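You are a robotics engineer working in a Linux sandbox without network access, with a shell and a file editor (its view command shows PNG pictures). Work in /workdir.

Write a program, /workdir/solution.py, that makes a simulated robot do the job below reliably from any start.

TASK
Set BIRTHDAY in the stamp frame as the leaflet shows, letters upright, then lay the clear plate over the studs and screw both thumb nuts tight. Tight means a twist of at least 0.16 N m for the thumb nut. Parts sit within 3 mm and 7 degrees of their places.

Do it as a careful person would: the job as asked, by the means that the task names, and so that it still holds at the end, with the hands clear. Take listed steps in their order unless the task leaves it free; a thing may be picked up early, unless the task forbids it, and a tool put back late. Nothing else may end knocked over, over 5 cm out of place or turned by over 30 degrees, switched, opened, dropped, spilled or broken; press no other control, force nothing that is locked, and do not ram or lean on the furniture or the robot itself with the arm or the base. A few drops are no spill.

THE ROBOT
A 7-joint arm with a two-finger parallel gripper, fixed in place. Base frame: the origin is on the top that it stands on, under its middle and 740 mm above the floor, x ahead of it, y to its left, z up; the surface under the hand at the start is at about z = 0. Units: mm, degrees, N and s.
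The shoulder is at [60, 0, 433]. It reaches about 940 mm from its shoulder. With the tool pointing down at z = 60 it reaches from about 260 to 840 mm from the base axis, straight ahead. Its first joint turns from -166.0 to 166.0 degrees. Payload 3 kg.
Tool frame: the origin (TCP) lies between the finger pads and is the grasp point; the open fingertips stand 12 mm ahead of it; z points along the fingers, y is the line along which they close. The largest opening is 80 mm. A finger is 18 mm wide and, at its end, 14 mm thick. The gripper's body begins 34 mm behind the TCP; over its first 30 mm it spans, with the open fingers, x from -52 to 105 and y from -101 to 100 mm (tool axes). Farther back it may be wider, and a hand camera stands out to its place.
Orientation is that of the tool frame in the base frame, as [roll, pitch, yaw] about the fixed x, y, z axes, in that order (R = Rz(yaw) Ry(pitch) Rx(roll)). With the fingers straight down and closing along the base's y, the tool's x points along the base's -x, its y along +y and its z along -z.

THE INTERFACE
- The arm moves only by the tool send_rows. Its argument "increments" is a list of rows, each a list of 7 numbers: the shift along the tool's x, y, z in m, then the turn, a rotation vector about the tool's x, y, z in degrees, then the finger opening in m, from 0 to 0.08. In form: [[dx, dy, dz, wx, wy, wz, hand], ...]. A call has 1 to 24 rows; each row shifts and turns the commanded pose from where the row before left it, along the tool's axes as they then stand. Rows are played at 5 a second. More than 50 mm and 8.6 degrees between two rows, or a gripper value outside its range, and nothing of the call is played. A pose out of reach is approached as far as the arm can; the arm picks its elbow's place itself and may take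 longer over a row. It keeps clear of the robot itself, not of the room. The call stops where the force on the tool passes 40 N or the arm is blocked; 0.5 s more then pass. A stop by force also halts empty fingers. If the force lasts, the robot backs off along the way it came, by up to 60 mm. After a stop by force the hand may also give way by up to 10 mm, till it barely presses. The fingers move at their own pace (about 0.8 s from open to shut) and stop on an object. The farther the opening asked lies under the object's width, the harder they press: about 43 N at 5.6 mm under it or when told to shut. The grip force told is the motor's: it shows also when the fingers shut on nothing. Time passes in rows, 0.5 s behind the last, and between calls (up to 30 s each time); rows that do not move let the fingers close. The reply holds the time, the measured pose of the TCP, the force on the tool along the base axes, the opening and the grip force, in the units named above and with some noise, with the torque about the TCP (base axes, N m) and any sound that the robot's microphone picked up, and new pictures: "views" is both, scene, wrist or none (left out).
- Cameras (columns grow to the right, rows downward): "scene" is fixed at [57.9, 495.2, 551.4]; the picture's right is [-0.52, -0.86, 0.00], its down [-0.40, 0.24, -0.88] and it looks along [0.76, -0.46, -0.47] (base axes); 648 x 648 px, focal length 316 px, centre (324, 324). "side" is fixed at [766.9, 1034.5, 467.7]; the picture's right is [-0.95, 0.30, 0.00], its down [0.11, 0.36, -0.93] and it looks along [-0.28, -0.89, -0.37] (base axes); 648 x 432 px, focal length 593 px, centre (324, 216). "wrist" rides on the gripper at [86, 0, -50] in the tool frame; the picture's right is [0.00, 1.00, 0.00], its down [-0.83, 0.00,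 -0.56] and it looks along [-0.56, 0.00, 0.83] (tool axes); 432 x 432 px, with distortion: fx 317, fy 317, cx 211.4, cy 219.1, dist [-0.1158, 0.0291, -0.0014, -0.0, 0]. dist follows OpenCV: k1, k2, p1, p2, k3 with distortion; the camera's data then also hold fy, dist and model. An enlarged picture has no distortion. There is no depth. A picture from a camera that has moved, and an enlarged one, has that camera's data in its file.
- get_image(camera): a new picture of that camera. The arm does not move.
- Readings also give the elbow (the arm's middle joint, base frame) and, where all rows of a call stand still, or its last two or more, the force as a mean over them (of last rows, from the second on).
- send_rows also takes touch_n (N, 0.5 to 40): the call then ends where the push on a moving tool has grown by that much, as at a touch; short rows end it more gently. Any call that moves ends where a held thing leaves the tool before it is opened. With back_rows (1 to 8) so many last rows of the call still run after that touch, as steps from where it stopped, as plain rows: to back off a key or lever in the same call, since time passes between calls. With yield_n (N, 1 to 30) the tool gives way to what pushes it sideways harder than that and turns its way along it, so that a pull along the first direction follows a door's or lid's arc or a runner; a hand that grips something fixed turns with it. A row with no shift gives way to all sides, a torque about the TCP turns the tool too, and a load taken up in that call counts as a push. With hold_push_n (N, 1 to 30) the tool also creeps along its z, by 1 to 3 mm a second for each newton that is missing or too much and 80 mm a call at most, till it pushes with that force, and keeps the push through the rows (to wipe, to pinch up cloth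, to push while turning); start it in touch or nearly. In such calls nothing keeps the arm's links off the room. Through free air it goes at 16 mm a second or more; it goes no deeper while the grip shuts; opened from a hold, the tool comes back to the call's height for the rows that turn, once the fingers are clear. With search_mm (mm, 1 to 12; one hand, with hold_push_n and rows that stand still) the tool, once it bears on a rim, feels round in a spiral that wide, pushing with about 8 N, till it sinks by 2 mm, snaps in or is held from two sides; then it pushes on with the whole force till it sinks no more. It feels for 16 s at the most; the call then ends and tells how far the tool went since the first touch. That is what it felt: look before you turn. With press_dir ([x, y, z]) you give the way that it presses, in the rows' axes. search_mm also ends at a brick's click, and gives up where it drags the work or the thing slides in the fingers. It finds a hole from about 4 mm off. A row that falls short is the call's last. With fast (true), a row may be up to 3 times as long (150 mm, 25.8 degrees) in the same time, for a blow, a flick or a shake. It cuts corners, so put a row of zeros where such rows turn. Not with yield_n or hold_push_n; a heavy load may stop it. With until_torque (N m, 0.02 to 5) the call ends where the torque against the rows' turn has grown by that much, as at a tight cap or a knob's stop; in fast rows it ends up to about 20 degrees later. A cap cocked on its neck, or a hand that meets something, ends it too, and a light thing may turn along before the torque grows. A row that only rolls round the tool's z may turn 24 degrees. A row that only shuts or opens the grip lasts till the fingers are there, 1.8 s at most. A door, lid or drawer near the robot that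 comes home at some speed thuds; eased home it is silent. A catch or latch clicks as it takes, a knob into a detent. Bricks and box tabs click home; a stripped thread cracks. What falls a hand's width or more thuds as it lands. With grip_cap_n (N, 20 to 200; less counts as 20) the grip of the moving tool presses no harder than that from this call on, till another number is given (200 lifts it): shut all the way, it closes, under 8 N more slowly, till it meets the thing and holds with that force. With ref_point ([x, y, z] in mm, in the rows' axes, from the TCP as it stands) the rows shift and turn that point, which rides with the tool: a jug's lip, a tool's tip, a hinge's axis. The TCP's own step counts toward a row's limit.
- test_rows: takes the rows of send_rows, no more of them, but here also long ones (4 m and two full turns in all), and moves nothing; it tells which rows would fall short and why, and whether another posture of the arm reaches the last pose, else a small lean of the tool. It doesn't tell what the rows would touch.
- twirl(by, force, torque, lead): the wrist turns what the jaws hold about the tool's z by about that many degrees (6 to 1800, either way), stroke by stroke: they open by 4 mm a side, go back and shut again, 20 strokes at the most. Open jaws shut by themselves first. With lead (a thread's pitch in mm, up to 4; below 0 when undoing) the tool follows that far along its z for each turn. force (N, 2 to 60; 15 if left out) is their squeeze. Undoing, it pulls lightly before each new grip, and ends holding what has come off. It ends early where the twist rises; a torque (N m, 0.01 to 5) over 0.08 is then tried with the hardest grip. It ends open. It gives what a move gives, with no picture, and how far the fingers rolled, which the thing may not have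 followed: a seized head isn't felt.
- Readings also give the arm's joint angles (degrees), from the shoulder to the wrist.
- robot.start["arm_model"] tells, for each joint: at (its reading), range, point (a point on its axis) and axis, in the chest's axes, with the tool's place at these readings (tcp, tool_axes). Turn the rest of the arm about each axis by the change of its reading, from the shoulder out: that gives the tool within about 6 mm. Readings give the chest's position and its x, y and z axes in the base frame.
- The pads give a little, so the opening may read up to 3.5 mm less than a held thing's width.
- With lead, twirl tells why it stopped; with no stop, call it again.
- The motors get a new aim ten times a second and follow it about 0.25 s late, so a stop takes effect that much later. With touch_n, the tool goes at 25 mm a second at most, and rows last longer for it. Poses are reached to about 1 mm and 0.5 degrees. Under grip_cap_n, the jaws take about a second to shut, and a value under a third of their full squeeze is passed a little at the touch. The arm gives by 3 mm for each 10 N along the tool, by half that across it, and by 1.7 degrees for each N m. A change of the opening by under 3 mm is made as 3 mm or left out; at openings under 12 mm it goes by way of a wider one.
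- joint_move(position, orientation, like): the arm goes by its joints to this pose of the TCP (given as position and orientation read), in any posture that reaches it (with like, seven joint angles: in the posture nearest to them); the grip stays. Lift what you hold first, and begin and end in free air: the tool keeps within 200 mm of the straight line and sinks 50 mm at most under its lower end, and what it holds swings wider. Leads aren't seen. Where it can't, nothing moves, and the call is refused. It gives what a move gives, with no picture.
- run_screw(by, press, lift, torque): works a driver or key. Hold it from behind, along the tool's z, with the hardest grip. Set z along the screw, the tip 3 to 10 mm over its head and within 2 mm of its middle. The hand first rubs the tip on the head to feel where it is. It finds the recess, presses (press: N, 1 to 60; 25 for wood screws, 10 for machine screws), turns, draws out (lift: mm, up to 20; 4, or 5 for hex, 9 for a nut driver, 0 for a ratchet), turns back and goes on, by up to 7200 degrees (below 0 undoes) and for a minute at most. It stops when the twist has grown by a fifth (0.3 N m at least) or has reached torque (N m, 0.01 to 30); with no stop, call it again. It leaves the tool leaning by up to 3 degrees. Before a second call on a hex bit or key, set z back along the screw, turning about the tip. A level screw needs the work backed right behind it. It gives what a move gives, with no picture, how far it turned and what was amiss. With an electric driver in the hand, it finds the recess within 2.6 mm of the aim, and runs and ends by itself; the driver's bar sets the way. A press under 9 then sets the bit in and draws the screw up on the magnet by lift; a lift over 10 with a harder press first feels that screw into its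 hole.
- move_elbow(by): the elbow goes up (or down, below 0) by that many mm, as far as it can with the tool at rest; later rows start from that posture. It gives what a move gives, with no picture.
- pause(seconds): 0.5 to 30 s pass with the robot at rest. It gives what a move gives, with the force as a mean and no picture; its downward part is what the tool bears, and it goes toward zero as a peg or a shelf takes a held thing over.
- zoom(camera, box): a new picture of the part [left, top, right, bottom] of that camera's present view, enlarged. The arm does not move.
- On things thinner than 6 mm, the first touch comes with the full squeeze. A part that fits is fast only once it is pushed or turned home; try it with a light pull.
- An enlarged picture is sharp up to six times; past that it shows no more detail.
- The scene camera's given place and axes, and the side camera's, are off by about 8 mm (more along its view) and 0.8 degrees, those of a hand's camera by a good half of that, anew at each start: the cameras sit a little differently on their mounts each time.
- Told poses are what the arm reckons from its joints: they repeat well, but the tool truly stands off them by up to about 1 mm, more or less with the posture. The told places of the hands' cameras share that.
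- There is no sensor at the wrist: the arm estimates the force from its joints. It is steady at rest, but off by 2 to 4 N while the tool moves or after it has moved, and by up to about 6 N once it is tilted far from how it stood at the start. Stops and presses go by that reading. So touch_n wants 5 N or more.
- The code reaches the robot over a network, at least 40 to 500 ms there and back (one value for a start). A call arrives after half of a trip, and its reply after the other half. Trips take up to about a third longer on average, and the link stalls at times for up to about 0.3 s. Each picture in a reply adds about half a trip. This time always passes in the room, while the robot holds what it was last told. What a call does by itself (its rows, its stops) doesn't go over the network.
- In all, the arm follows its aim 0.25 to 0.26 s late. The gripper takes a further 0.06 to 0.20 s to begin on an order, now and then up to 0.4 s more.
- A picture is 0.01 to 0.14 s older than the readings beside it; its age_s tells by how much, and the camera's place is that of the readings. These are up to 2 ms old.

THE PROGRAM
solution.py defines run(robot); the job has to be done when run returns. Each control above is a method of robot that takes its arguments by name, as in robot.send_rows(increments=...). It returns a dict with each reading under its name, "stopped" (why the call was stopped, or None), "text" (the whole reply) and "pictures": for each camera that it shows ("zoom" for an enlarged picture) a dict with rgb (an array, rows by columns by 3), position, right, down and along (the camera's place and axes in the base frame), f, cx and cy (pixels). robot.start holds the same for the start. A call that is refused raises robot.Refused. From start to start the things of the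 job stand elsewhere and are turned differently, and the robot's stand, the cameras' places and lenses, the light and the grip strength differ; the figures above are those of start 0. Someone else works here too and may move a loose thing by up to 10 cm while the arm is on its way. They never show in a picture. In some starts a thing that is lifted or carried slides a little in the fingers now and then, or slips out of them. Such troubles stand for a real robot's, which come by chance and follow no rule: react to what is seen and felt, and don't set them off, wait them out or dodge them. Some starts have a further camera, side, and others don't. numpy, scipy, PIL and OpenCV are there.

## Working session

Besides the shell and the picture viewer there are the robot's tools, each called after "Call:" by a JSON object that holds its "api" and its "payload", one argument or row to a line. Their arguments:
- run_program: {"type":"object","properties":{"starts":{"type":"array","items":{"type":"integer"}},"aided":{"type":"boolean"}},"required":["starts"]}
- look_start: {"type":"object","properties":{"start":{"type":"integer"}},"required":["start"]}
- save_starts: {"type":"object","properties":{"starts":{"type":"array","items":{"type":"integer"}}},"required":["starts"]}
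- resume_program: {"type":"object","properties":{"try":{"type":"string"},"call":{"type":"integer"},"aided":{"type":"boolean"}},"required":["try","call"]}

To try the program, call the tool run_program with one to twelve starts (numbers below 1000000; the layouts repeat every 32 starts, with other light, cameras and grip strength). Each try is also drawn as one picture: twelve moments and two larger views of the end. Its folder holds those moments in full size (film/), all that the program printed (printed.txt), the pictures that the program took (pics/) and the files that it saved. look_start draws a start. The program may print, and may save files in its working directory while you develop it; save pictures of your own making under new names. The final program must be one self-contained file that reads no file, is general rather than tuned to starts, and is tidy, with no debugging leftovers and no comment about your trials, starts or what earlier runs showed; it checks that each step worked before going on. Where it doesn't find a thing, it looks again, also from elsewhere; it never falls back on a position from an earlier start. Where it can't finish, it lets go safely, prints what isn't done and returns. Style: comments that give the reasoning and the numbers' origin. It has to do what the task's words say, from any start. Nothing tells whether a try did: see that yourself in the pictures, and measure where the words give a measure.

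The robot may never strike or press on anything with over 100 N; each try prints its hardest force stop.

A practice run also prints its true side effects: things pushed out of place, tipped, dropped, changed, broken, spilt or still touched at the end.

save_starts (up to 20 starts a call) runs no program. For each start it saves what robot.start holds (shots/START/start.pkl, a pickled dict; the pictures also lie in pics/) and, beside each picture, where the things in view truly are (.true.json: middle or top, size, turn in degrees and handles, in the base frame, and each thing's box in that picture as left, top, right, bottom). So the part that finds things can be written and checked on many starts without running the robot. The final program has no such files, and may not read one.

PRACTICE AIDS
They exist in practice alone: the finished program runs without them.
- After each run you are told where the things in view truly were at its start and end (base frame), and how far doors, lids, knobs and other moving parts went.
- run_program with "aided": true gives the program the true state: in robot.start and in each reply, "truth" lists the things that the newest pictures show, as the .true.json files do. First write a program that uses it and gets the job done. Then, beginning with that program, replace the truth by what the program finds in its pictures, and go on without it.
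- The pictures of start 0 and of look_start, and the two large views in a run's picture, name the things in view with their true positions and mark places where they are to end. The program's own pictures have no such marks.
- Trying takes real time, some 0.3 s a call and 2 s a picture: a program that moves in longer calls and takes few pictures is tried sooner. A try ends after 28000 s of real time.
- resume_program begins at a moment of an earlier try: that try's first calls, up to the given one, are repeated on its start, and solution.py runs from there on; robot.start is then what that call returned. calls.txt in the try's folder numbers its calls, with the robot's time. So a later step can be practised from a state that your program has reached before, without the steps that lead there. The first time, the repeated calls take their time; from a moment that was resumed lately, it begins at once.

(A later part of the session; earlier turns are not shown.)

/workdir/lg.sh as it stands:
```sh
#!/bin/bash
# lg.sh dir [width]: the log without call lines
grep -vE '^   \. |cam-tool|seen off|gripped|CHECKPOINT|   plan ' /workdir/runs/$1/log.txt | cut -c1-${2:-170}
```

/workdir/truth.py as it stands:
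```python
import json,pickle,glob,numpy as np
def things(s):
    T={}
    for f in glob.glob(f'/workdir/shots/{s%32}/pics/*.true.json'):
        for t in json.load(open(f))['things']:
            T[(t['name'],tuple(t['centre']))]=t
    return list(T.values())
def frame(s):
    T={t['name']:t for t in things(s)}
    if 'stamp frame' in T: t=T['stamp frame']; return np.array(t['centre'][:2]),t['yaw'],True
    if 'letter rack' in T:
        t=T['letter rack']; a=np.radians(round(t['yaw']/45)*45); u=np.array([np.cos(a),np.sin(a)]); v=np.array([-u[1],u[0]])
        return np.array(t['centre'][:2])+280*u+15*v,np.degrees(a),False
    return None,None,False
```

```bash
cd /workdir && cat src/j_handle.py src/k_steps.py
```

```text
# ---------------------------------------------------------------- picking up and putting down
def pick(bench, part, move):
    """Grips the part and lifts it a little."""
    arm, start, width = bench.arm, move.start, move.grasp.width
    part.failed.append(start.tool)  # till it has worked
    bench.travel(shifted(start.tool, part.hover * UP), start.opening)
    # Someone may have moved it while the arm was on its way.
    bench.put(part, bench.confirm(part))
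    if part.T is None:
        raise Trouble('the %s is not where it was' % part.name)
    T = min((part.T @ flat(0, 0, 0, turn) for turn in part.turns), key=lambda T: norm(turn_between(T, start.place.T)))
    dbg('   seen off', T[:3, 3] - start.place.T[:3, 3], turn_between(start.place.T, T))
    if norm(T[:3, 3] - start.place.T[:3, 3]) > 5 or norm(turn_between(T, start.place.T)) > 8:
        raise Trouble('the %s has moved' % part.name)
    tool = T @ move.grasp.tool
    # From 22 mm up the fingertips still clear the part.
    if not arm.trim(shifted(tool, 22 * UP), 0.4):
        raise Trouble('the hand met something over the ' + part.name)
    depth = arm.T[2, 3] - tool[2, 3]
    short = depth - arm.feel_down(depth, 8, (depth - 2, depth))
    if short > 3:
        bench.put(part, None)
        raise Trouble('the fingers met something %.0f mm short of the %s' % (short, part.name))
    arm.grip(0, grip_cap_n=part.squeeze)
    bench.put(part, None)
    # The pads give, so that the opening reads up to 3.5 mm less than the width.
    if not width - 3.6 < arm.gap < width + 2:
        arm.grip(start.opening)
        raise Trouble('the fingers closed to %.1f mm on the %s' % (arm.gap, part.name))
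    # Closing, the pads centre the part and square it; the rest stays as it was seen.
    nominal = inv(move.grasp.tool)
    off = inv(arm.T) @ T @ move.grasp.tool
    part.held = pose(off[:3, 3] * (1, 0, 1), rot('y', turn_between(np.eye(4), off)[1])) @ nominal
    part.width, bench.load = width, part
    dbg('   gripped', part.name, 'off', off[:3, 3], turn_between(np.eye(4), off), 'gap', arm.gap)
    if not arm.rise(15):
        raise Trouble('the %s did not come up: %s' % (part.name, arm.stop))
    part.failed.pop()


def has_slid(bench):
    """Looks how the part sits in the fingers now, and notes it."""
    arm, part = bench.arm, bench.load
    if arm.gap < part.width - 4.5:
        raise Trouble('the %s has left the fingers' % part.name)
    if part is bench.frame:
        return False    # it finds its place by feel
    view = arm.zoom(apply(arm.T @ part.held, part.points), 9)
    held, met = part.fit_held(view, arm.T, part.held) if view else (part.held, 0.0)
    middle = apply(part.held, part.bodies[0].mean(0))
    shift, ray = apply(held, part.bodies[0].mean(0)) - middle, unit(middle - CAMERA)
    pivot = turn_between(np.eye(4), held @ inv(part.held))[1]
    # The picture is good to 0.3 mm across its ray and 1.5 mm along it, and to a degree or two.
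    slid = met > 0.6 and (abs(np.cross(ray, shift)[1]) > 1.1 or abs(shift @ ray) > 4 or abs(pivot) > part.steady)
    dbg('   held', part.name, 'across %.2f y %.2f ray %.2f pivot %.1f met %.2f' % (np.cross(ray, shift)[1], shift[1], shift @ ray, pivot, met), 'SLID' if slid else '')
    keep('held%d' % arm.robot.n, (part.name, view and plain(view), arm.T, part.held, held, arm.gap))
    if slid:
        part.held = shifted(held, -np.clip(shift @ ray, -1.2, 1.2) * ray - (0, shift[1], 0))
    # The pads centre the part, so what shows beside their middle is the camera's own error.
    if met > 0.75 and abs(shift[1]) < 1.8:
        arm.mount = shifted(arm.mount, -shift[1] * arm.camera[1, :3])
    return slid


def stance_as_held(bench, places):
    part = bench.load
    return Planner(bench.room, part, [Grasp(0, inv(part.held), part.width)]).stance(0, places)


def carry(bench, end, places, height):
    """Brings the held part over its place. If it slides on the way, the stance is chosen anew."""
    for _ in range(4):
        bench.travel(shifted(end.place.T @ inv(bench.load.held), height * UP))
        if not has_slid(bench):
            return end
        end = stance_as_held(bench, places)
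        if end is None:
            break
    raise Trouble('the %s has slid too far in the fingers' % bench.load.name)


def let_go(bench, opening):
    arm, part = bench.arm, bench.load
    part.last = apply(arm.T @ part.held, part.middle)
    arm.grip(opening)
    bench.load = None


def put_down(bench, end):
    """Sets the held part on the table."""
    arm, part = bench.arm, bench.load
    bench.travel(shifted(end.place.T @ inv(part.held), 45 * UP))
    has_slid(bench)
    tool = end.place.T @ inv(part.held)
    if not arm.straight(shifted(tool, 8 * UP), 12, 1):
        raise Trouble('the %s met something on its way down' % part.name)
    arm.feel_down(arm.T[2, 3] - tool[2, 3] + 0.7, 6, (0, 10))
    let_go(bench, end.opening)
    # A part that was or is upset has to be looked at anew.
    bench.put(part, None if part.upset or tilt_of(end.place.T) > 1 else end.place.T)
    arm.rise(30)


def fetch(bench, part, goals):
    """Gets the part into the fingers with a grasp that suits one of the goals. Returns the stance there."""
    for _ in range(6):
        bench.find(part)
        try:
            move, final = Planner(bench.room, part).plan(goals, lambda: bench.free_spot(part))
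        except Trouble:
            bench.put(part, None)   # it may have been seen wrongly
            raise
        dbg('MOVE', part.name, 'final' if final else 'stage', 'cost %.1f' % move.cost, 'width', move.grasp.width,
            'tool in part', move.grasp.tool[:3, 3], 'lean %d %d' % (tilt_of(move.start.tool), tilt_of(move.end.tool)),
            'start %.1f end %.1f place %.1f' % (move.start.cost, move.end.cost, move.end.place.cost), 'cpu %d' % _time.process_time())
        pick(bench, part, move)
        if final:
            return move.end
        put_down(bench, move.end)
    raise Trouble('the %s did not stay as it was put down' % part.name)


def recover(bench):
    """Frees the hand after a mishap: what it still holds goes to a free place on the table."""
    arm, part = bench.arm, bench.load
    if part and arm.gap < part.width - 4.5:
        part.last = np.array([*arm.T[:2, 3], 15.0])
        bench.load = part = None
    if not part:
        arm.grip(max(arm.opening, arm.gap + 6 * (arm.opening == 0)))
    arm.rise(max(100 - arm.T[2, 3], 10))
    if part:
        upright, lying = Planner(bench.room, part).stages(bench.free_spot(part))
        end = stance_as_held(bench, sum(upright, [])) or stance_as_held(bench, sum(lying, []))
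        if end is None:
            raise Trouble('the %s cannot be put down as it is held' % part.name)
        put_down(bench, end)


def insist(bench, step, *arguments):
    """Tries a step again after a mishap, from what is then seen."""
    for attempt in range(8):
        try:
            if attempt:
                recover(bench)
            return step(bench, *arguments)
        except Trouble as trouble:
            dbg('TROUBLE', trouble)
            last = trouble
    raise last


# ---------------------------------------------------------------- the pegs
# Places to try round the aim, nearest first, along and across the camera's way. The camera judges
# across it better.
FEELS = ((0, 0), (0.8, 0), (-0.8, 0), (0, 0.7), (0, -0.7), (1.5, 0), (-1.5, 0), (0.9, 0.8), (-0.9, -0.8),
         (0.9, -0.8), (-0.9, 0.8))


def measure_frame(bench, x, half=35.0):
    """The frame's pose as seen from here, `half` mm either way from the point x along it. It has
    0.5 mm of play in its holder, and the arm's own error changes with its posture."""
    arm, T = bench.arm, bench.frame.T
    view = arm.zoom(apply(T, [(x - half, 0, 0), (x + half, 0, 0)]), 26)
    if view is None:
        return T
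    if bench.load not in (None, bench.plate):
        view.hidden |= view.outline(apply(arm.T @ bench.load.held, bench.load.points * 1.08))
    fitted, met = refit_frame(view, T, bench.filled, bench.started, LEVEL)
    shift = apply(fitted, (x, 0, 0)) - apply(T, (x, 0, 0))
    dbg('   frame at', x, shift @ T[:3, :3], '%.2f met %.2f' % (yaw_of(inv(T) @ fitted), met))
    if met < 0.5 or norm(shift) > 3:
        return T
    # A short piece of it doesn't tell its turn.
    return fitted if half > 80 else shifted(T, shift)


def feel_in(bench, tool, above, enough, deep, scale=1.0):
    """Lowers the held part into a hole. `tool` is the hand's pose at the first possible touch; the
    part is in once it is `enough` mm lower, and may go `deep` mm lower. Returns how far it went."""
    arm = bench.arm
    along = unit(tool[:3, 0] * (1, 1, 0))
    for a, b in FEELS:
        aim = shifted(tool, above * UP + scale * (a * along + b * np.cross(UP, along)))
        if not arm.trim(aim):
            raise Trouble('the %s met something on its way: %s' % (bench.load.name, arm.stop))
        before = arm.T[:3, 3] - aim[:3, 3]
        arm.feel_down(arm.T[2, 3] - tool[2, 3] + deep, 7, (0, above + 3))
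        depth = tool[2, 3] - arm.T[2, 3]
        dbg('   feel', (a, b), 'before', before, 'after', (arm.T[:3, 3] - aim[:3, 3])[:2], 'depth %.1f' % depth, arm.reply['wrist_force'])
        if arm.gap < bench.load.width - 4.5:
            raise Trouble('the %s has left the fingers' % bench.load.name)
        if depth > enough:
            return depth
        arm.rise(above + depth)
    raise Trouble('the %s does not go in' % bench.load.name)


def height_over(view, T, seat):
    """How far a part that is seen at T stands over its seat, or None if it isn't on the seat's axis.

    Its seen size tells that, and so does the point where the camera's ray to it passes the axis.
    Each may be 2.5 mm off; their mean is good to 2."""
    if T is None:
        return None
    ray = T[:3, 3] - view.eye
    if unit(ray)[2] < -0.96:
        return None     # within 16 degrees of the axis, the ray doesn't tell
    nearest = view.eye + ray * ((seat[:3, 3] - view.eye)[:2] @ ray[:2]) / (ray[:2] @ ray[:2])
    dbg('   height', nearest - seat[:3, 3], 'free', T[:3, 3] - seat[:3, 3])
    if norm((nearest - seat[:3, 3])[:2]) > 3 or norm(nearest - T[:3, 3]) > 8:
        return None
    return (nearest[2] + T[2, 3]) / 2 - seat[2, 3]


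def looks(bench, point, distance=170):
    """Gives the caller a turn to look from where the hand is, and then from three other sides:
    glare bleaches a part from one side only."""
    yield
    for attempt in range(3):
        bench.travel(bench.viewpoint(point, distance, attempt))
        yield


def peg_height(bench, k):
    """How far the peg stands over its seat; None if it isn't upright in its socket."""
    seat = socket(bench.frame.T, k)
    for _ in looks(bench, seat[:3, 3]):
        view = bench.arm.zoom(seat[:3, 3] + 4 * UP, 24)
        T = view and read_letter(view, WORD[k], seat[:3, 3], 14)
        height = height_over(view, T, seat)
        if height is not None and abs(wrap(yaw_of(T) - yaw_of(seat))) < 12:
            return height
    return None


def peg_is_seated(bench, k):
    height = peg_height(bench, k)
    return height is not None and height < 3.2


def peg_places(frame, k):
    """Where the fingers would meet a neighbour, the peg is let go higher and drops the last bit."""
    return [Place(lift / 8, socket(frame, k, lift)) for lift in (0, 5, 11)]


def set_peg(bench, k):
    arm, peg = bench.arm, bench.pegs[k]
    goals = peg_places(bench.frame.T, k)
    end = carry(bench, fetch(bench, peg, goals), goals, 40)
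    frame = measure_frame(bench, SOCKET_X[k])
    # The tip is 33 mm under the top; the stem's shoulder comes 1.5 mm after it.
    entry = PEG_HEIGHT - PEG_TOP
    lift = apply(inv(socket(bench.frame.T, k)), end.place.T[:3, 3])[2]
    feel_in(bench, socket(frame, k, entry) @ inv(peg.held), 2.5, 6, entry - lift)
    let_go(bench, end.opening)
    arm.rise(50)
    if not peg_is_seated(bench, k):
        raise Trouble('the %s is not seated' % peg.name)
    bench.mount(peg, socket(bench.frame.T, k))


# ---------------------------------------------------------------- the plate
def lay_plate(bench):
    arm, plate = bench.arm, bench.plate
    goals = [Place(0, bench.frame.T @ flat(0, 0, PLATE_TOP, turn)) for turn in plate.turns]
    end = carry(bench, fetch(bench, plate, goals), goals, 30)
    seat = measure_frame(bench, 0, 105) @ inv(bench.frame.T) @ end.place.T
    entry = STUD_TOP - COLLAR_TOP
    # Its holes take the studs' tips from 2 mm off. Caught on one stud, it sinks half way.
    feel_in(bench, shifted(seat, entry * UP) @ inv(plate.held), 3, entry - 2.5, entry + 1, 2)
    let_go(bench, end.opening)
    arm.rise(70)
    for _ in looks(bench, end.place.T[:3, 3], 240):
        view = arm.zoom(apply(end.place.T, plate.points), 10)
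        T, met = fit_plate(view, end.place.T, ALL, (4.0, 2.0, 1.0)) if view else (end.place.T, 0.0)
        off = apply(inv(end.place.T) @ T, [(-STUD_X, 0, 0), (STUD_X, 0, 0)]) - [(-STUD_X, 0, 0), (STUD_X, 0, 0)]
        dbg('   laid', off.ravel(), 'met %.2f' % met)
        if met > 0.5 and abs(off).max() < 3:
            return bench.mount(plate, end.place.T)
    raise Trouble('the plate does not lie flat over both studs')


# ---------------------------------------------------------------- the nuts
TRAVEL = 6.1            # from where the stud's tip takes it; the thread's pitch is 1 mm
TIGHT = 0.16            # N m, as the task asks
# Measured twists in N m at which the pads slip on a nut: for each newton of squeeze, and how much
# more it is at 110 degrees a second. 30 N thus give 0.27 N m; the thread bears 0.36.
CLUTCH, QUICK_GAIN, NUT_SQUEEZE = 0.009, 0.03, 30


def nut_places(seat, lift, spans):
    return [Place(cost, seat @ flat(0, 0, lift, turn), span) for turn in Nut.turns for span, cost in spans]


def screwed(T, angle, room):
    """A nut's pose after that many degrees clockwise, with `room` mm left to its seat."""
    return T @ flat(0, 0, -min(angle / 360, room), -angle)


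def strokes(bench, nut, seat):
    """The grasp and the stance for turning a nut on that seat, or None. Long strokes save time."""
    spans = ((90, 0.5), (135, 0.2), (180, 0))
    # Where the wrist is about straight, the forearm takes half of each roll, and has less room for it.
    straight = abs(nominal_joints(pose(seat[:3, 3], hand(0)))[5]) < 15
    places = nut_places(seat, 0, spans[:1] if straight else spans)
    return Planner(bench.room, nut, [grip for grip in nut.grasps if grip.tool[2, 2] < -0.6]).cheapest(places, places)


def start_nut(bench, nut, x):
    """Sets the nut on the stud's tip and turns it till the thread holds it."""
    arm = bench.arm
    goals = nut_places(bench.frame.T @ pose((x, 0, NUT_TOP)), TRAVEL, ((90, 0), (45, 0.7)))
    end = carry(bench, fetch(bench, nut, goals), goals, 20)
    tip = pose(apply(measure_frame(bench, x), (x, 0, STUD_TOP + 14)), end.place.T[:3, :3])
    # The nut's boss first feels the tip's height, 5 mm beside the bore. The bore takes the tip from
    # 1.4 mm off, and the nut then sinks by 2.3 mm.
    tool = tip @ inv(nut.held)
    arm.trim(shifted(tool, 3 * UP + 5 * tool[:3, 1]), 0.5)
    arm.feel_down(8, 7, (0, 8))
    dbg('   tip felt', arm.T[2, 3] - tool[2, 3], arm.stop)
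    if arm.stop:
        tool = at_height(tool, arm.T[2, 3])
    arm.rise(tool[2, 3] + 2.5 - arm.T[2, 3])
    feel_in(bench, tool, 2, 1.6, 4.5, 1.4)
    # A third of a millimetre keeps a push of 1 N on it.
    T = shifted(pose((arm.T @ nut.held)[:3, 3], tip[:3, :3]), -0.3 * UP)
    arm.play([screwed(T, a, TRAVEL) @ inv(nut.held) for a in np.arange(7.5, end.place.span + 1, 7.5)])
    let_go(bench, end.opening)
    arm.rise(50)
    return T[:2, 3]


def nut_height(bench, seat):
    """How far a nut stands over this seat; None if there is none on the stud."""
    for _ in looks(bench, seat[:3, 3]):
        view = bench.arm.zoom(seat[:3, 3] + 3 * UP, 24)
        height = view and height_over(view, upright_nut(view, seat[:3, 3] + 3 * UP, 8), seat)
        if height is not None:
            return height
    return None


def released(arm, opening):
    """Opens the fingers and returns the force that they held. The told force drifts by 4 N as the
    arm moves, but is steady while only the fingers do."""
    arm.settle()
    held = np.array(arm.reply['wrist_force'])
    arm.grip(opening)
    arm.settle()
    return held - arm.reply['wrist_force']


def tighten_nut(bench, nut, seat, left):
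    """Screws the nut down the `left` mm to its seat, stroke by stroke. Returns the last twist.

    The arm's told twist drifts by more than is asked for, so the pads serve as a clutch: when the
    nut stalls they ride up its knurls, and the opening grows by up to 1.6 mm."""
    arm = bench.arm
    way = strokes(bench, nut, seat)
    if way is None:
        raise Trouble('the hand has no room to turn the ' + nut.name)
    stance, span, drift = way.start, way.start.place.span, np.zeros(3)
    dbg('STROKES span', span, 'lean %d' % tilt_of(stance.tool), 'tool in part', way.grasp.tool[:3, 3], 'opening', stance.opening, 'cost %.1f' % stance.cost, 'cpu %d' % _time.process_time())

    def tool(angle):
        room = max(left, 0)
        return shifted(screwed(shifted(stance.place.T, room * UP), angle, room) @ way.grasp.tool, drift * angle / span)

    def take():
        if not arm.trim(tool(0), 0.5):
            raise Trouble('the hand met something at the ' + nut.name)
        arm.grip(0, grip_cap_n=NUT_SQUEEZE)

    def turn(angles, **options):
        if not 20 < arm.gap < 25 or not arm.play([tool(a) for a in angles], **options):
            raise Trouble('the %s does not turn as it should; the opening is %.1f mm' % (nut.name, arm.gap))

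    def turn_till_slip():
        least = arm.gap
        for angle in range(15, span + 1, 15):
            turn([angle])
            least = min(least, arm.gap)
            if arm.gap > least + 0.5:
                return angle
        return None

    def go_back(angle):
        force = released(arm, stance.opening)
        arm.play([tool(a) for a in range(angle, -1, -15)])
        dbg('   stroke left %.2f' % left, angle, 'open', force, 'drift', drift)
        return force

    bench.travel(shifted(stance.tool, (left + 22) * UP), stance.opening)
    slip = None
    while slip is None:
        # Two turns are to spare, in case the thread took late.
        if left < -2:
            raise Trouble('the %s does not get tight' % nut.name)
        take()
        if left > span / 360:
            turn(range(15, span + 1, 15))
        else:
            slip = turn_till_slip()
        twist = CLUTCH * arm.reply['finger_force']
        force = go_back(slip or span)
        # The arm strays from its told way by up to 1 mm, and 7 N from the side would tip the frame
        # in its holder. So the next stroke gives way by half of the arm's 0.15 mm a newton.
        drift = np.clip(drift + 0.075 * force * (1, 1, 0), -1.5, 1.5)
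        left -= span / 360
    if twist < 1.5 * TIGHT:
        # A weak grip leaves little to spare. In a quick stroke the fingers have no time to give way.
        take()
        turn(np.arange(22.5, 91, 22.5), fast=True)
        dbg('   snap', released(arm, stance.opening))
        arm.grip(stance.opening)
        twist += QUICK_GAIN
    arm.rise(50)
    return twist


def screw_nut(bench, nut, x):
    seat = bench.frame.T @ pose((x, 0, NUT_TOP))
    if x not in bench.started:
        bench.started[x] = start_nut(bench, nut, x)
    seat[:2, 3] = bench.started[x]
    height = nut_height(bench, seat)
    if height is None:
        del bench.started[x]
        bench.put(nut, None)
        raise Trouble('the %s is not on its stud' % nut.name)
    bench.put(nut, seat)
    # The height is seen to about 1 mm.
    twist = tighten_nut(bench, nut, seat, np.clip(height + 1, 0, TRAVEL - 0.3))
    height = nut_height(bench, seat)
    if height is None or height > 3.2:
        raise Trouble('the %s is tight, but not down on the plate' % nut.name)
    bench.mount(nut, seat)
    return twist
```

```bash
cd /workdir && cat src/l_turn.py src/m_run.py src/dev.py src/x_all.py; ./lg.sh 035_start26 200 | tail -30
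```

```text
# ---------------------------------------------------------------- turning the frame round
def slide_to_wall(arm, way, most):
    """Moves the held frame sideways till it touches its holder, and eases off."""
    arm.play([shifted(arm.aim, way * s) for s in np.arange(0.6, most, 0.6)], touch_n=6)
    dbg('   wall', arm.T[:3, 3], arm.reply['wrist_force'], bool(arm.stop))
    arm.play([shifted(arm.aim, -0.3 * way)])


def lower_into_holder(bench, seat):
    """The pocket has 0.5 mm of play on a length of 210, which is finer than the camera. So one corner
    dips in well clear of the walls and feels its way to both; then the frame is levelled about it."""
    arm, frame = bench.arm, bench.frame
    # Dipping the end that is nearer to the base leans the hand outward, which helps its reach.
    end = -np.sign(seat[:2, 0] @ (seat[:2, 3] - SHOULDER[:2]))
    side = -np.sign(seat[:2, 1] @ (seat[:2, 3] - SHOULDER[:2])) or 1
    corner = np.array(FRAME_SIZE) * (end / 2, side / 2, -1)
    along, across = end * seat[:3, 0], side * seat[:3, 1]

    def tool(at, pitch, roll):
        axes = seat[:3, :3] @ rot('y', end * pitch) @ rot('x', -side * roll)
        return pose(at - axes @ corner, axes) @ inv(frame.held)

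    # Tilted by 2.5 and 9 degrees and 5 mm deep, the frame's other edges clear the rim by 2 mm.
    at = apply(seat, corner) - 4 * along - 3 * across + (POCKET_DEPTH - 5) * UP
    if not arm.trim(tool(at + 14 * UP, 2.5, 9), 0.4) or arm.feel_down(14, 8, (7, 14)) < 11:
        raise Trouble('the frame met the rim of its holder')
    slide_to_wall(arm, along, 9)
    slide_to_wall(arm, across, 7.5)
    at = apply(arm.aim @ frame.held, corner)
    dbg('   corner', (at - apply(seat, corner)) @ seat[:3, :3])
    arm.play([tool(at, 2.5, roll) for roll in (7.5, 6, 4.5, 3, 1.5, 0)] + [tool(at, pitch, 0) for pitch in (2, 1.5, 1, 0.5, 0)],
             touch_n=12)
    arm.feel_down(8, 7, (0, 8))
    height = (arm.T @ frame.held - seat)[2, 3]
    dbg('   lowered', height, arm.reply['wrist_force'])
    if height > 2.5:
        raise Trouble('the frame stays %.0f mm over the floor of its holder' % height)


def turn_frame(bench, seat):
    """Lifts the frame out of its holder and puts it back the other way round, at `seat`."""
    arm, frame = bench.arm, bench.frame
    goals = [Place(0, seat)]
    end = carry(bench, fetch(bench, frame, goals), goals, 35)
    lower_into_holder(bench, seat)
    let_go(bench, end.opening)
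    bench.put(frame, seat)
    arm.rise(frame.hover)
    for _ in looks(bench, seat[:3, 3], 220):
        T = bench.read_frame(seat)
        if T is not None and abs((T - seat)[2, 3]) < 2 and norm((T - seat)[:3, 3]) < 4:
            return
    bench.put(frame, T)
    raise Trouble('the frame does not sit in its holder')


# ---------------------------------------------------------------- the job
def is_reversed(bench):
    return bench.frame.T[:2, 0] @ bench.home[:2, 0] < 0


def reverse_frame(bench):
    """Brings the frame's far end within reach, or puts it back as it was."""
    insist(bench, turn_frame, bench.home if is_reversed(bench) else bench.home @ flat(0, 0, 0, 180))


def set_word(bench):
    """Sets the pegs from the nearer end on, so that each has one neighbour at most. Then it reads
    them all again, since the fingers may have upset that neighbour."""
    order = sorted((range(8), range(7, -1, -1)), key=lambda ks: radius(socket(bench.frame.T, ks[0])[:3, 3]))[0]
    for _ in range(3):
        for k in order:
            if k in bench.filled:
                continue
            places = peg_places(bench.frame.T, k)
            way = Planner(bench.room, bench.pegs[k]).cheapest(places, places)
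            dbg('SOCKET', k, way and round(way.end.cost, 1))
            if len(bench.filled) >= 3 and (way is None or way.end.cost > 2.5) \
                    and radius(places[0].T[:3, 3]) > radius(bench.home[:3, 3]):
                checkpoint(bench, 'before turn')
                reverse_frame(bench)
            insist(bench, set_peg, k)
        bench.travel(bench.viewpoint(bench.frame.T[:3, 3], 220, 0))
        upset = [k for k in order if not peg_is_seated(bench, k)]
        if not upset:
            return
        for k in upset:
            bench.mount(bench.pegs[k], None)
    raise Trouble('the pegs do not stay in their sockets')


def screw_nuts(bench):
    """The nearer nut comes first: it holds the plate, should the frame have to be turned round."""
    def seat(x):
        return bench.frame.T @ pose((x, 0, NUT_TOP))

    for nut, x in zip(bench.nuts, sorted((-STUD_X, STUD_X), key=lambda x: radius(seat(x)[:3, 3]))):
        if bench.started and strokes(bench, nut, seat(x)) is None:
            reverse_frame(bench)
            checkpoint(bench, 'turned')
        twist = insist(bench, screw_nut, nut, x)
        print('The %s is tight: the pads slipped on it at about %.2f N m.' % (nut.name, twist))
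        checkpoint(bench, 'nut')
    if is_reversed(bench):
        reverse_frame(bench)


def withdraw(arm, bench):
    """Leaves the hand empty and high over the work."""
    if bench and bench.load:
        try:
            recover(bench)
        except Trouble:
            # It is set down where it is, on whatever is under it.
            arm.feel_down(arm.T[2, 3], 6)
    arm.grip(max(arm.opening, arm.gap + 8 * (arm.opening == 0)))
    arm.straight(reachable(at_height(arm.aim, max(arm.aim[2, 3], 200))), 30)


def run(robot):
    arm, bench = Arm(robot), None
    steps = [('set the word', set_word), ('lay the plate', lambda bench: insist(bench, lay_plate)),
             ('tighten both nuts', screw_nuts)]
    try:
        bench = Bench(arm, calibrate(arm, find_frame(arm)))
        bench.survey()
        while steps:
            checkpoint(bench, steps[0][0])
            steps[0][1](bench)
            steps.pop(0)
        print('%s is set, the plate is on and both nuts are tight.' % WORD)
    except (Trouble, robot.Refused) as trouble:
        print('Not done: %s. The reason: %s.' % (', '.join(name for name, _ in steps), trouble))
    withdraw(arm, bench)


# ---- development harness
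import pickle as _pickle, time as _time, traceback as _tb
np.set_printoptions(precision=2, suppress=True, linewidth=170)
_log = None
def dbg(*a):
    print(*a, file=_log, flush=True)
def _short(r):
    keys=('clock','position','orientation','wrist_force','moment','finger_gap','finger_force','joint angles','elbow','chest position','chest axes','mean force')
    ex=[l[:150] for l in r['text'].split('\n') if l.split(':')[0] not in keys and not l.startswith(('joints allow','stopped in'))]
    return f"t{r['clock']} p{r['position']} o{r['orientation']} F{r['wrist_force']} Mz{r['moment'][2]} g{r['finger_gap']}/{r['finger_force']} q{[int(q) for q in r['joint angles']]} {(r['stopped'] or '')[:110]} {ex or ''}"
class Spy:
    def __init__(s, robot): s._r=robot; s.start=robot.start; s.Refused=robot.Refused; s.n=0; s.truth={}; s.last=[]
    def __getattr__(s, name):
        def call(**k):
            r=getattr(s._r,name)(**k); s.n+=1
            if r.get('truth'):
                s.last=r['truth']
                open('truth.txt','a').write('%d %s\n'%(s.n,'; '.join(' '.join(str(v) for k,v in t.items() if k in('name','centre','yaw','tilt')) for t in s.last)))
            for t in r.get('truth',[]): s.truth[t['name']]=t
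            if 'clock' in r: dbg('   .',s.n,name[:5],len(k.get('increments',[])),{a:b for a,b in k.items() if a!='increments'} or '',_short(r))
            elif name=='test_rows': dbg('   .',s.n,name,r['text'][:300])
            else: dbg('   .',s.n,name)
            return r
        return call
def _dev(robot, f):
    global _log
    _log=open('log.txt','w'); t=_time.time()
    try: f(Spy(robot))
    except Exception:
        dbg(_tb.format_exc()); print(_tb.format_exc()[-400:])
    dbg('real time',int(_time.time()-t),'cpu',int(_time.process_time()))
def keep(name, obj):
    _pickle.dump(obj, open(name+'.pkl','wb'))
def plain(v):
    return dict(vars(v))
def _register():
    import sys,types
    m=types.ModuleType(Bench.__module__); m.__dict__.update(globals()); sys.modules[Bench.__module__]=m
def checkpoint(b,tag=''):
    _register()
    class P(_pickle.Pickler):
        def persistent_id(s,o): return 'robot' if isinstance(o,Spy) else None
    P(open('ck%d.pkl'%b.arm.robot.n,'wb')).dump(b); dbg('CHECKPOINT',b.arm.robot.n,tag)
def restore(robot,f):
    class U(_pickle.Unpickler):
        def persistent_load(s,p): return robot
        def find_class(s,m,n): return globals()[n] if n in globals() and m.split('.')[0] not in('numpy','scipy','collections') else super().find_class(m,n)
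    b=U(open('/workdir/runs/'+f,'rb')).load(); robot.n=int(f.split('ck')[-1][:-4]); return b
def auto_restore(robot):
    r=robot._r.pause(seconds=0.5)
    c=[(l.split()[0],) for l in open('/workdir/resume.txt') if abs(float(l.split()[1])-r['clock'])<5]
    f=min(c,key=lambda f: norm(restore(robot,f[0]).arm.T[:3,3]-r['position']))[0]
    b=restore(robot,f); robot.n+=1; b.arm.note(r); dbg('RESTORED',f); return b

_run=run
def run(robot): _dev(robot,_run)
found first nut [274.55 226.97   6.  ] 0 0
found peg R [ 65.33 323.91  13.5 ] -100 0
found peg T [243.09 774.22  13.5 ] -86 0
found peg H [359.25 719.68  13.5 ] 86 0
found peg Y [267.65 687.43  13.5 ] -11 0
found peg D [427.93 758.14  13.5 ] 107 0
found peg A [241.2  645.39  13.5 ] -116 0
found second nut [396.07 465.55   6.  ] 0 0
found plate [331.31 557.96  24.  ] 89.86993337501598
SOCKET 7 0.0
MOVE peg Y final cost 0.0 width 22 tool in part [0. 0. 2.] lean 0 0 start 0.0 end 0.0 place 0.0 cpu 18
   held peg Y across -0.22 y 0.12 ray -1.42 pivot 0.8 met 0.91 
   frame at 59.5 [0.04 0.24 0.  ] 0.02 met 0.79
   feel (0, 0) before [0.27 0.21 0.3 ] after [0.17 0.31] depth 20.9 [0.8, 0.2, -0.1]
   height [ 0.21  0.01 -0.11] free [ 0.22 -0.15  0.07]
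SOCKET 6 0.0
MOVE peg A final cost 0.1 width 22 tool in part [-2.5  0.   2. ] lean 0 0 start 0.0 end 0.0 place 0.0 cpu 20
   held peg A across -0.20 y -0.01 ray -1.49 pivot 0.6 met 0.93 
   frame at 42.5 [-0.6   0.13  0.  ] 0.02 met 0.70
   feel (0, 0) before [-0.15 -0.04  0.2 ] after [ 0.25 -0.34] depth 20.6 [0.5, -0.4, 0.3]
   height [ 0.26  0.01 -0.73] free [ 0.29 -0.86  0.31]
SOCKET 5 0.0
found peg D [427.97 758.04  13.5 ] 107 0
found peg D [428.08 757.83  13.5 ] 107 0
found peg D [428.24 758.2   13.5 ] 107 0
found peg D [428.11 758.17  13.5 ] 107 0
found peg D [428.05 758.01  13.5 ] 107 0
found peg D [428.09 758.03  13.5 ] 107 0
found peg D [428.23 757.88  13.5 ] 107 0
real time 412 cpu 113
```

```bash
cd /workdir && ls runs/035_start26 runs/035_start28 runs/035_start1 | head -80; cat dv.py; cat /tmp/f5.py
```

```text
runs/035_start1:
calls.txt
ck407.pkl
ck77.pkl
fallen144.pkl
film
film.png
held107.pkl
held159.pkl
held181.pkl
held201.pkl
held226.pkl
held268.pkl
held293.pkl
held348.pkl
held384.pkl
held90.pkl
log.txt
pics
printed.txt
solution.py
truth.txt

runs/035_start26:
calls.txt
ck82.pkl
film
film.png
held118.pkl
held95.pkl
log.txt
pics
printed.txt
solution.py
truth.txt

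runs/035_start28:
calls.txt
ck77.pkl
fallen144.pkl
fallen166.pkl
fallen191.pkl
fallen217.pkl
fallen241.pkl
fallen268.pkl
fallen294.pkl
film
film.png
held107.pkl
log.txt
pics
printed.txt
solution.py
truth.txt
# offline loader: builds the library parts as a module
import glob,pickle,numpy as np,cv2
_src=''.join(open(f).read() for f in sorted(glob.glob('/workdir/src/[a-m]_*.py')))
exec(compile(_src,'libsrc','exec'))
open('/tmp/libsrc.py','w').write(_src)
import truth
np.set_printoptions(precision=2,suppress=True,linewidth=170)
def dbg(*a): print(*a)
def keep(*a): pass
def unplain(d):
    v=View.__new__(View); v.__dict__.update(d); return v
def load(f): return pickle.load(open(f,'rb'))
def save(f,img):
    if img.ndim==2: img=np.dstack([img]*3)
    cv2.imwrite(f,np.clip(img,0,255).astype(np.uint8)[...,::-1])
import json
def picfile(f):
    d=json.load(open(f[:-4]+'.json')); d['rgb']=cv2.imread(f)[...,::-1].copy(); return d
def surveys():
    out={}
    for f in sorted(glob.glob('/workdir/runs/01[1-9]_start*/survey.pkl')): out[int(f.split('start')[1].split('/')[0])]=f[:-10]
    return out
def unplain(d,gain=None):
    v=View.__new__(View); v.gain=np.ones(3); v.__dict__.update(d)
    if gain is not None: v.gain=gain
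    return v
def gain_of(S,frame):
    px=[]
    for w,_,_ in S:
        im,sh=unplain(w).flatten(frame@pose((-80,-140,-28.5)),(200,70),4); p=im[sh]; px.append(p[p.max(1)<250])
    px=np.vstack(px).astype(float)+1; return TABLE_COLOUR/np.median(px/px[:,1:2],0)
LET=dict(zip('red orange yellow green teal blue purple pink'.split(),'BIRTHDAY'))
def draw(im,v,T,bodies,c=(0,255,0)):
    for b in bodies:
        cv2.polylines(im,[cv2.convexHull((v.project(apply(T,b))*8).astype(np.int32))],True,c,1,cv2.LINE_AA,3)
def grid(r,c): r=r+[r[0]*0]*(-len(r)%c); return np.vstack([np.hstack(r[i:i+c]) for i in range(0,len(r),c)])
import pickle as _p, time as _time
def bench_of(f):
    class U(_p.Unpickler):
        def persistent_load(s,p): return None
        def find_class(s,m,n): return globals()[n] if n in globals() and m.split('.')[0] not in('numpy','scipy','collections') else super().find_class(m,n)
    return U(open('/workdir/runs/'+f,'rb')).load()
from dv import *
import time as _time
b=bench_of('033_start23/ck467.pkl')
def show(part,T,goals):
    for i in range(4):
        b.put(part,T); t=_time.time()
        m,final=Planner(b.room,part).plan(goals,lambda:b.free_spot(part))
        print('  ',part.name,'tilt %d -> %d'%(np.degrees(np.arccos(T[2,2])),np.degrees(np.arccos(m.end.place.T[2,2]))),final,'cost %.1f lean %d %d'%(m.cost,tilt_of(m.start.tool),tilt_of(m.end.tool)),m.grasp.width,m.grasp.tool[:3,3],'%.1fs'%(_time.time()-t))
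        if final: break
        T=m.end.place.T
        z=T[:3,2]; yaw=np.degrees(np.arctan2(z[1],z[0])); ang=np.degrees(np.arccos(z[2]))
        rest=0 if ang<30 else (90 if 'nut' in part.name else (84 if abs(T[2,0])>.5 else 81))
        T=part.standing(rotvec(rot('z',yaw)[:,1]*(rest-ang))@T[:3,:3],apply(T,part.middle))
nut=b.nuts[1]
goals=nut_places(b.frame.T@pose((STUD_X,0,NUT_TOP)),TRAVEL,((90,0),(45,.7)))
show(nut,nut.T,goals); print()
at=np.array([560,-60,0.])
for ax in (rot('y',90),rot('x',180),rot('z',70)@rot('y',40)):
    show(nut,nut.standing(ax,at),goals); print()
b.put(nut,None)
b.mount(b.plate,None); b.put(b.plate,None)
peg=b.pegs[7]; b.mount(peg,None)
for ax in (rot('y',84),rot('z',90)@rot('y',84),rot('z',200)@rot('x',81),rot('x',180)):
    show(peg,peg.standing(ax,at),peg_places(b.frame.T,7)); print()
b=bench_of('033_start19/ck76.pkl'); show(b.pegs[6],b.pegs[6].T,peg_places(b.frame.T,6))
```

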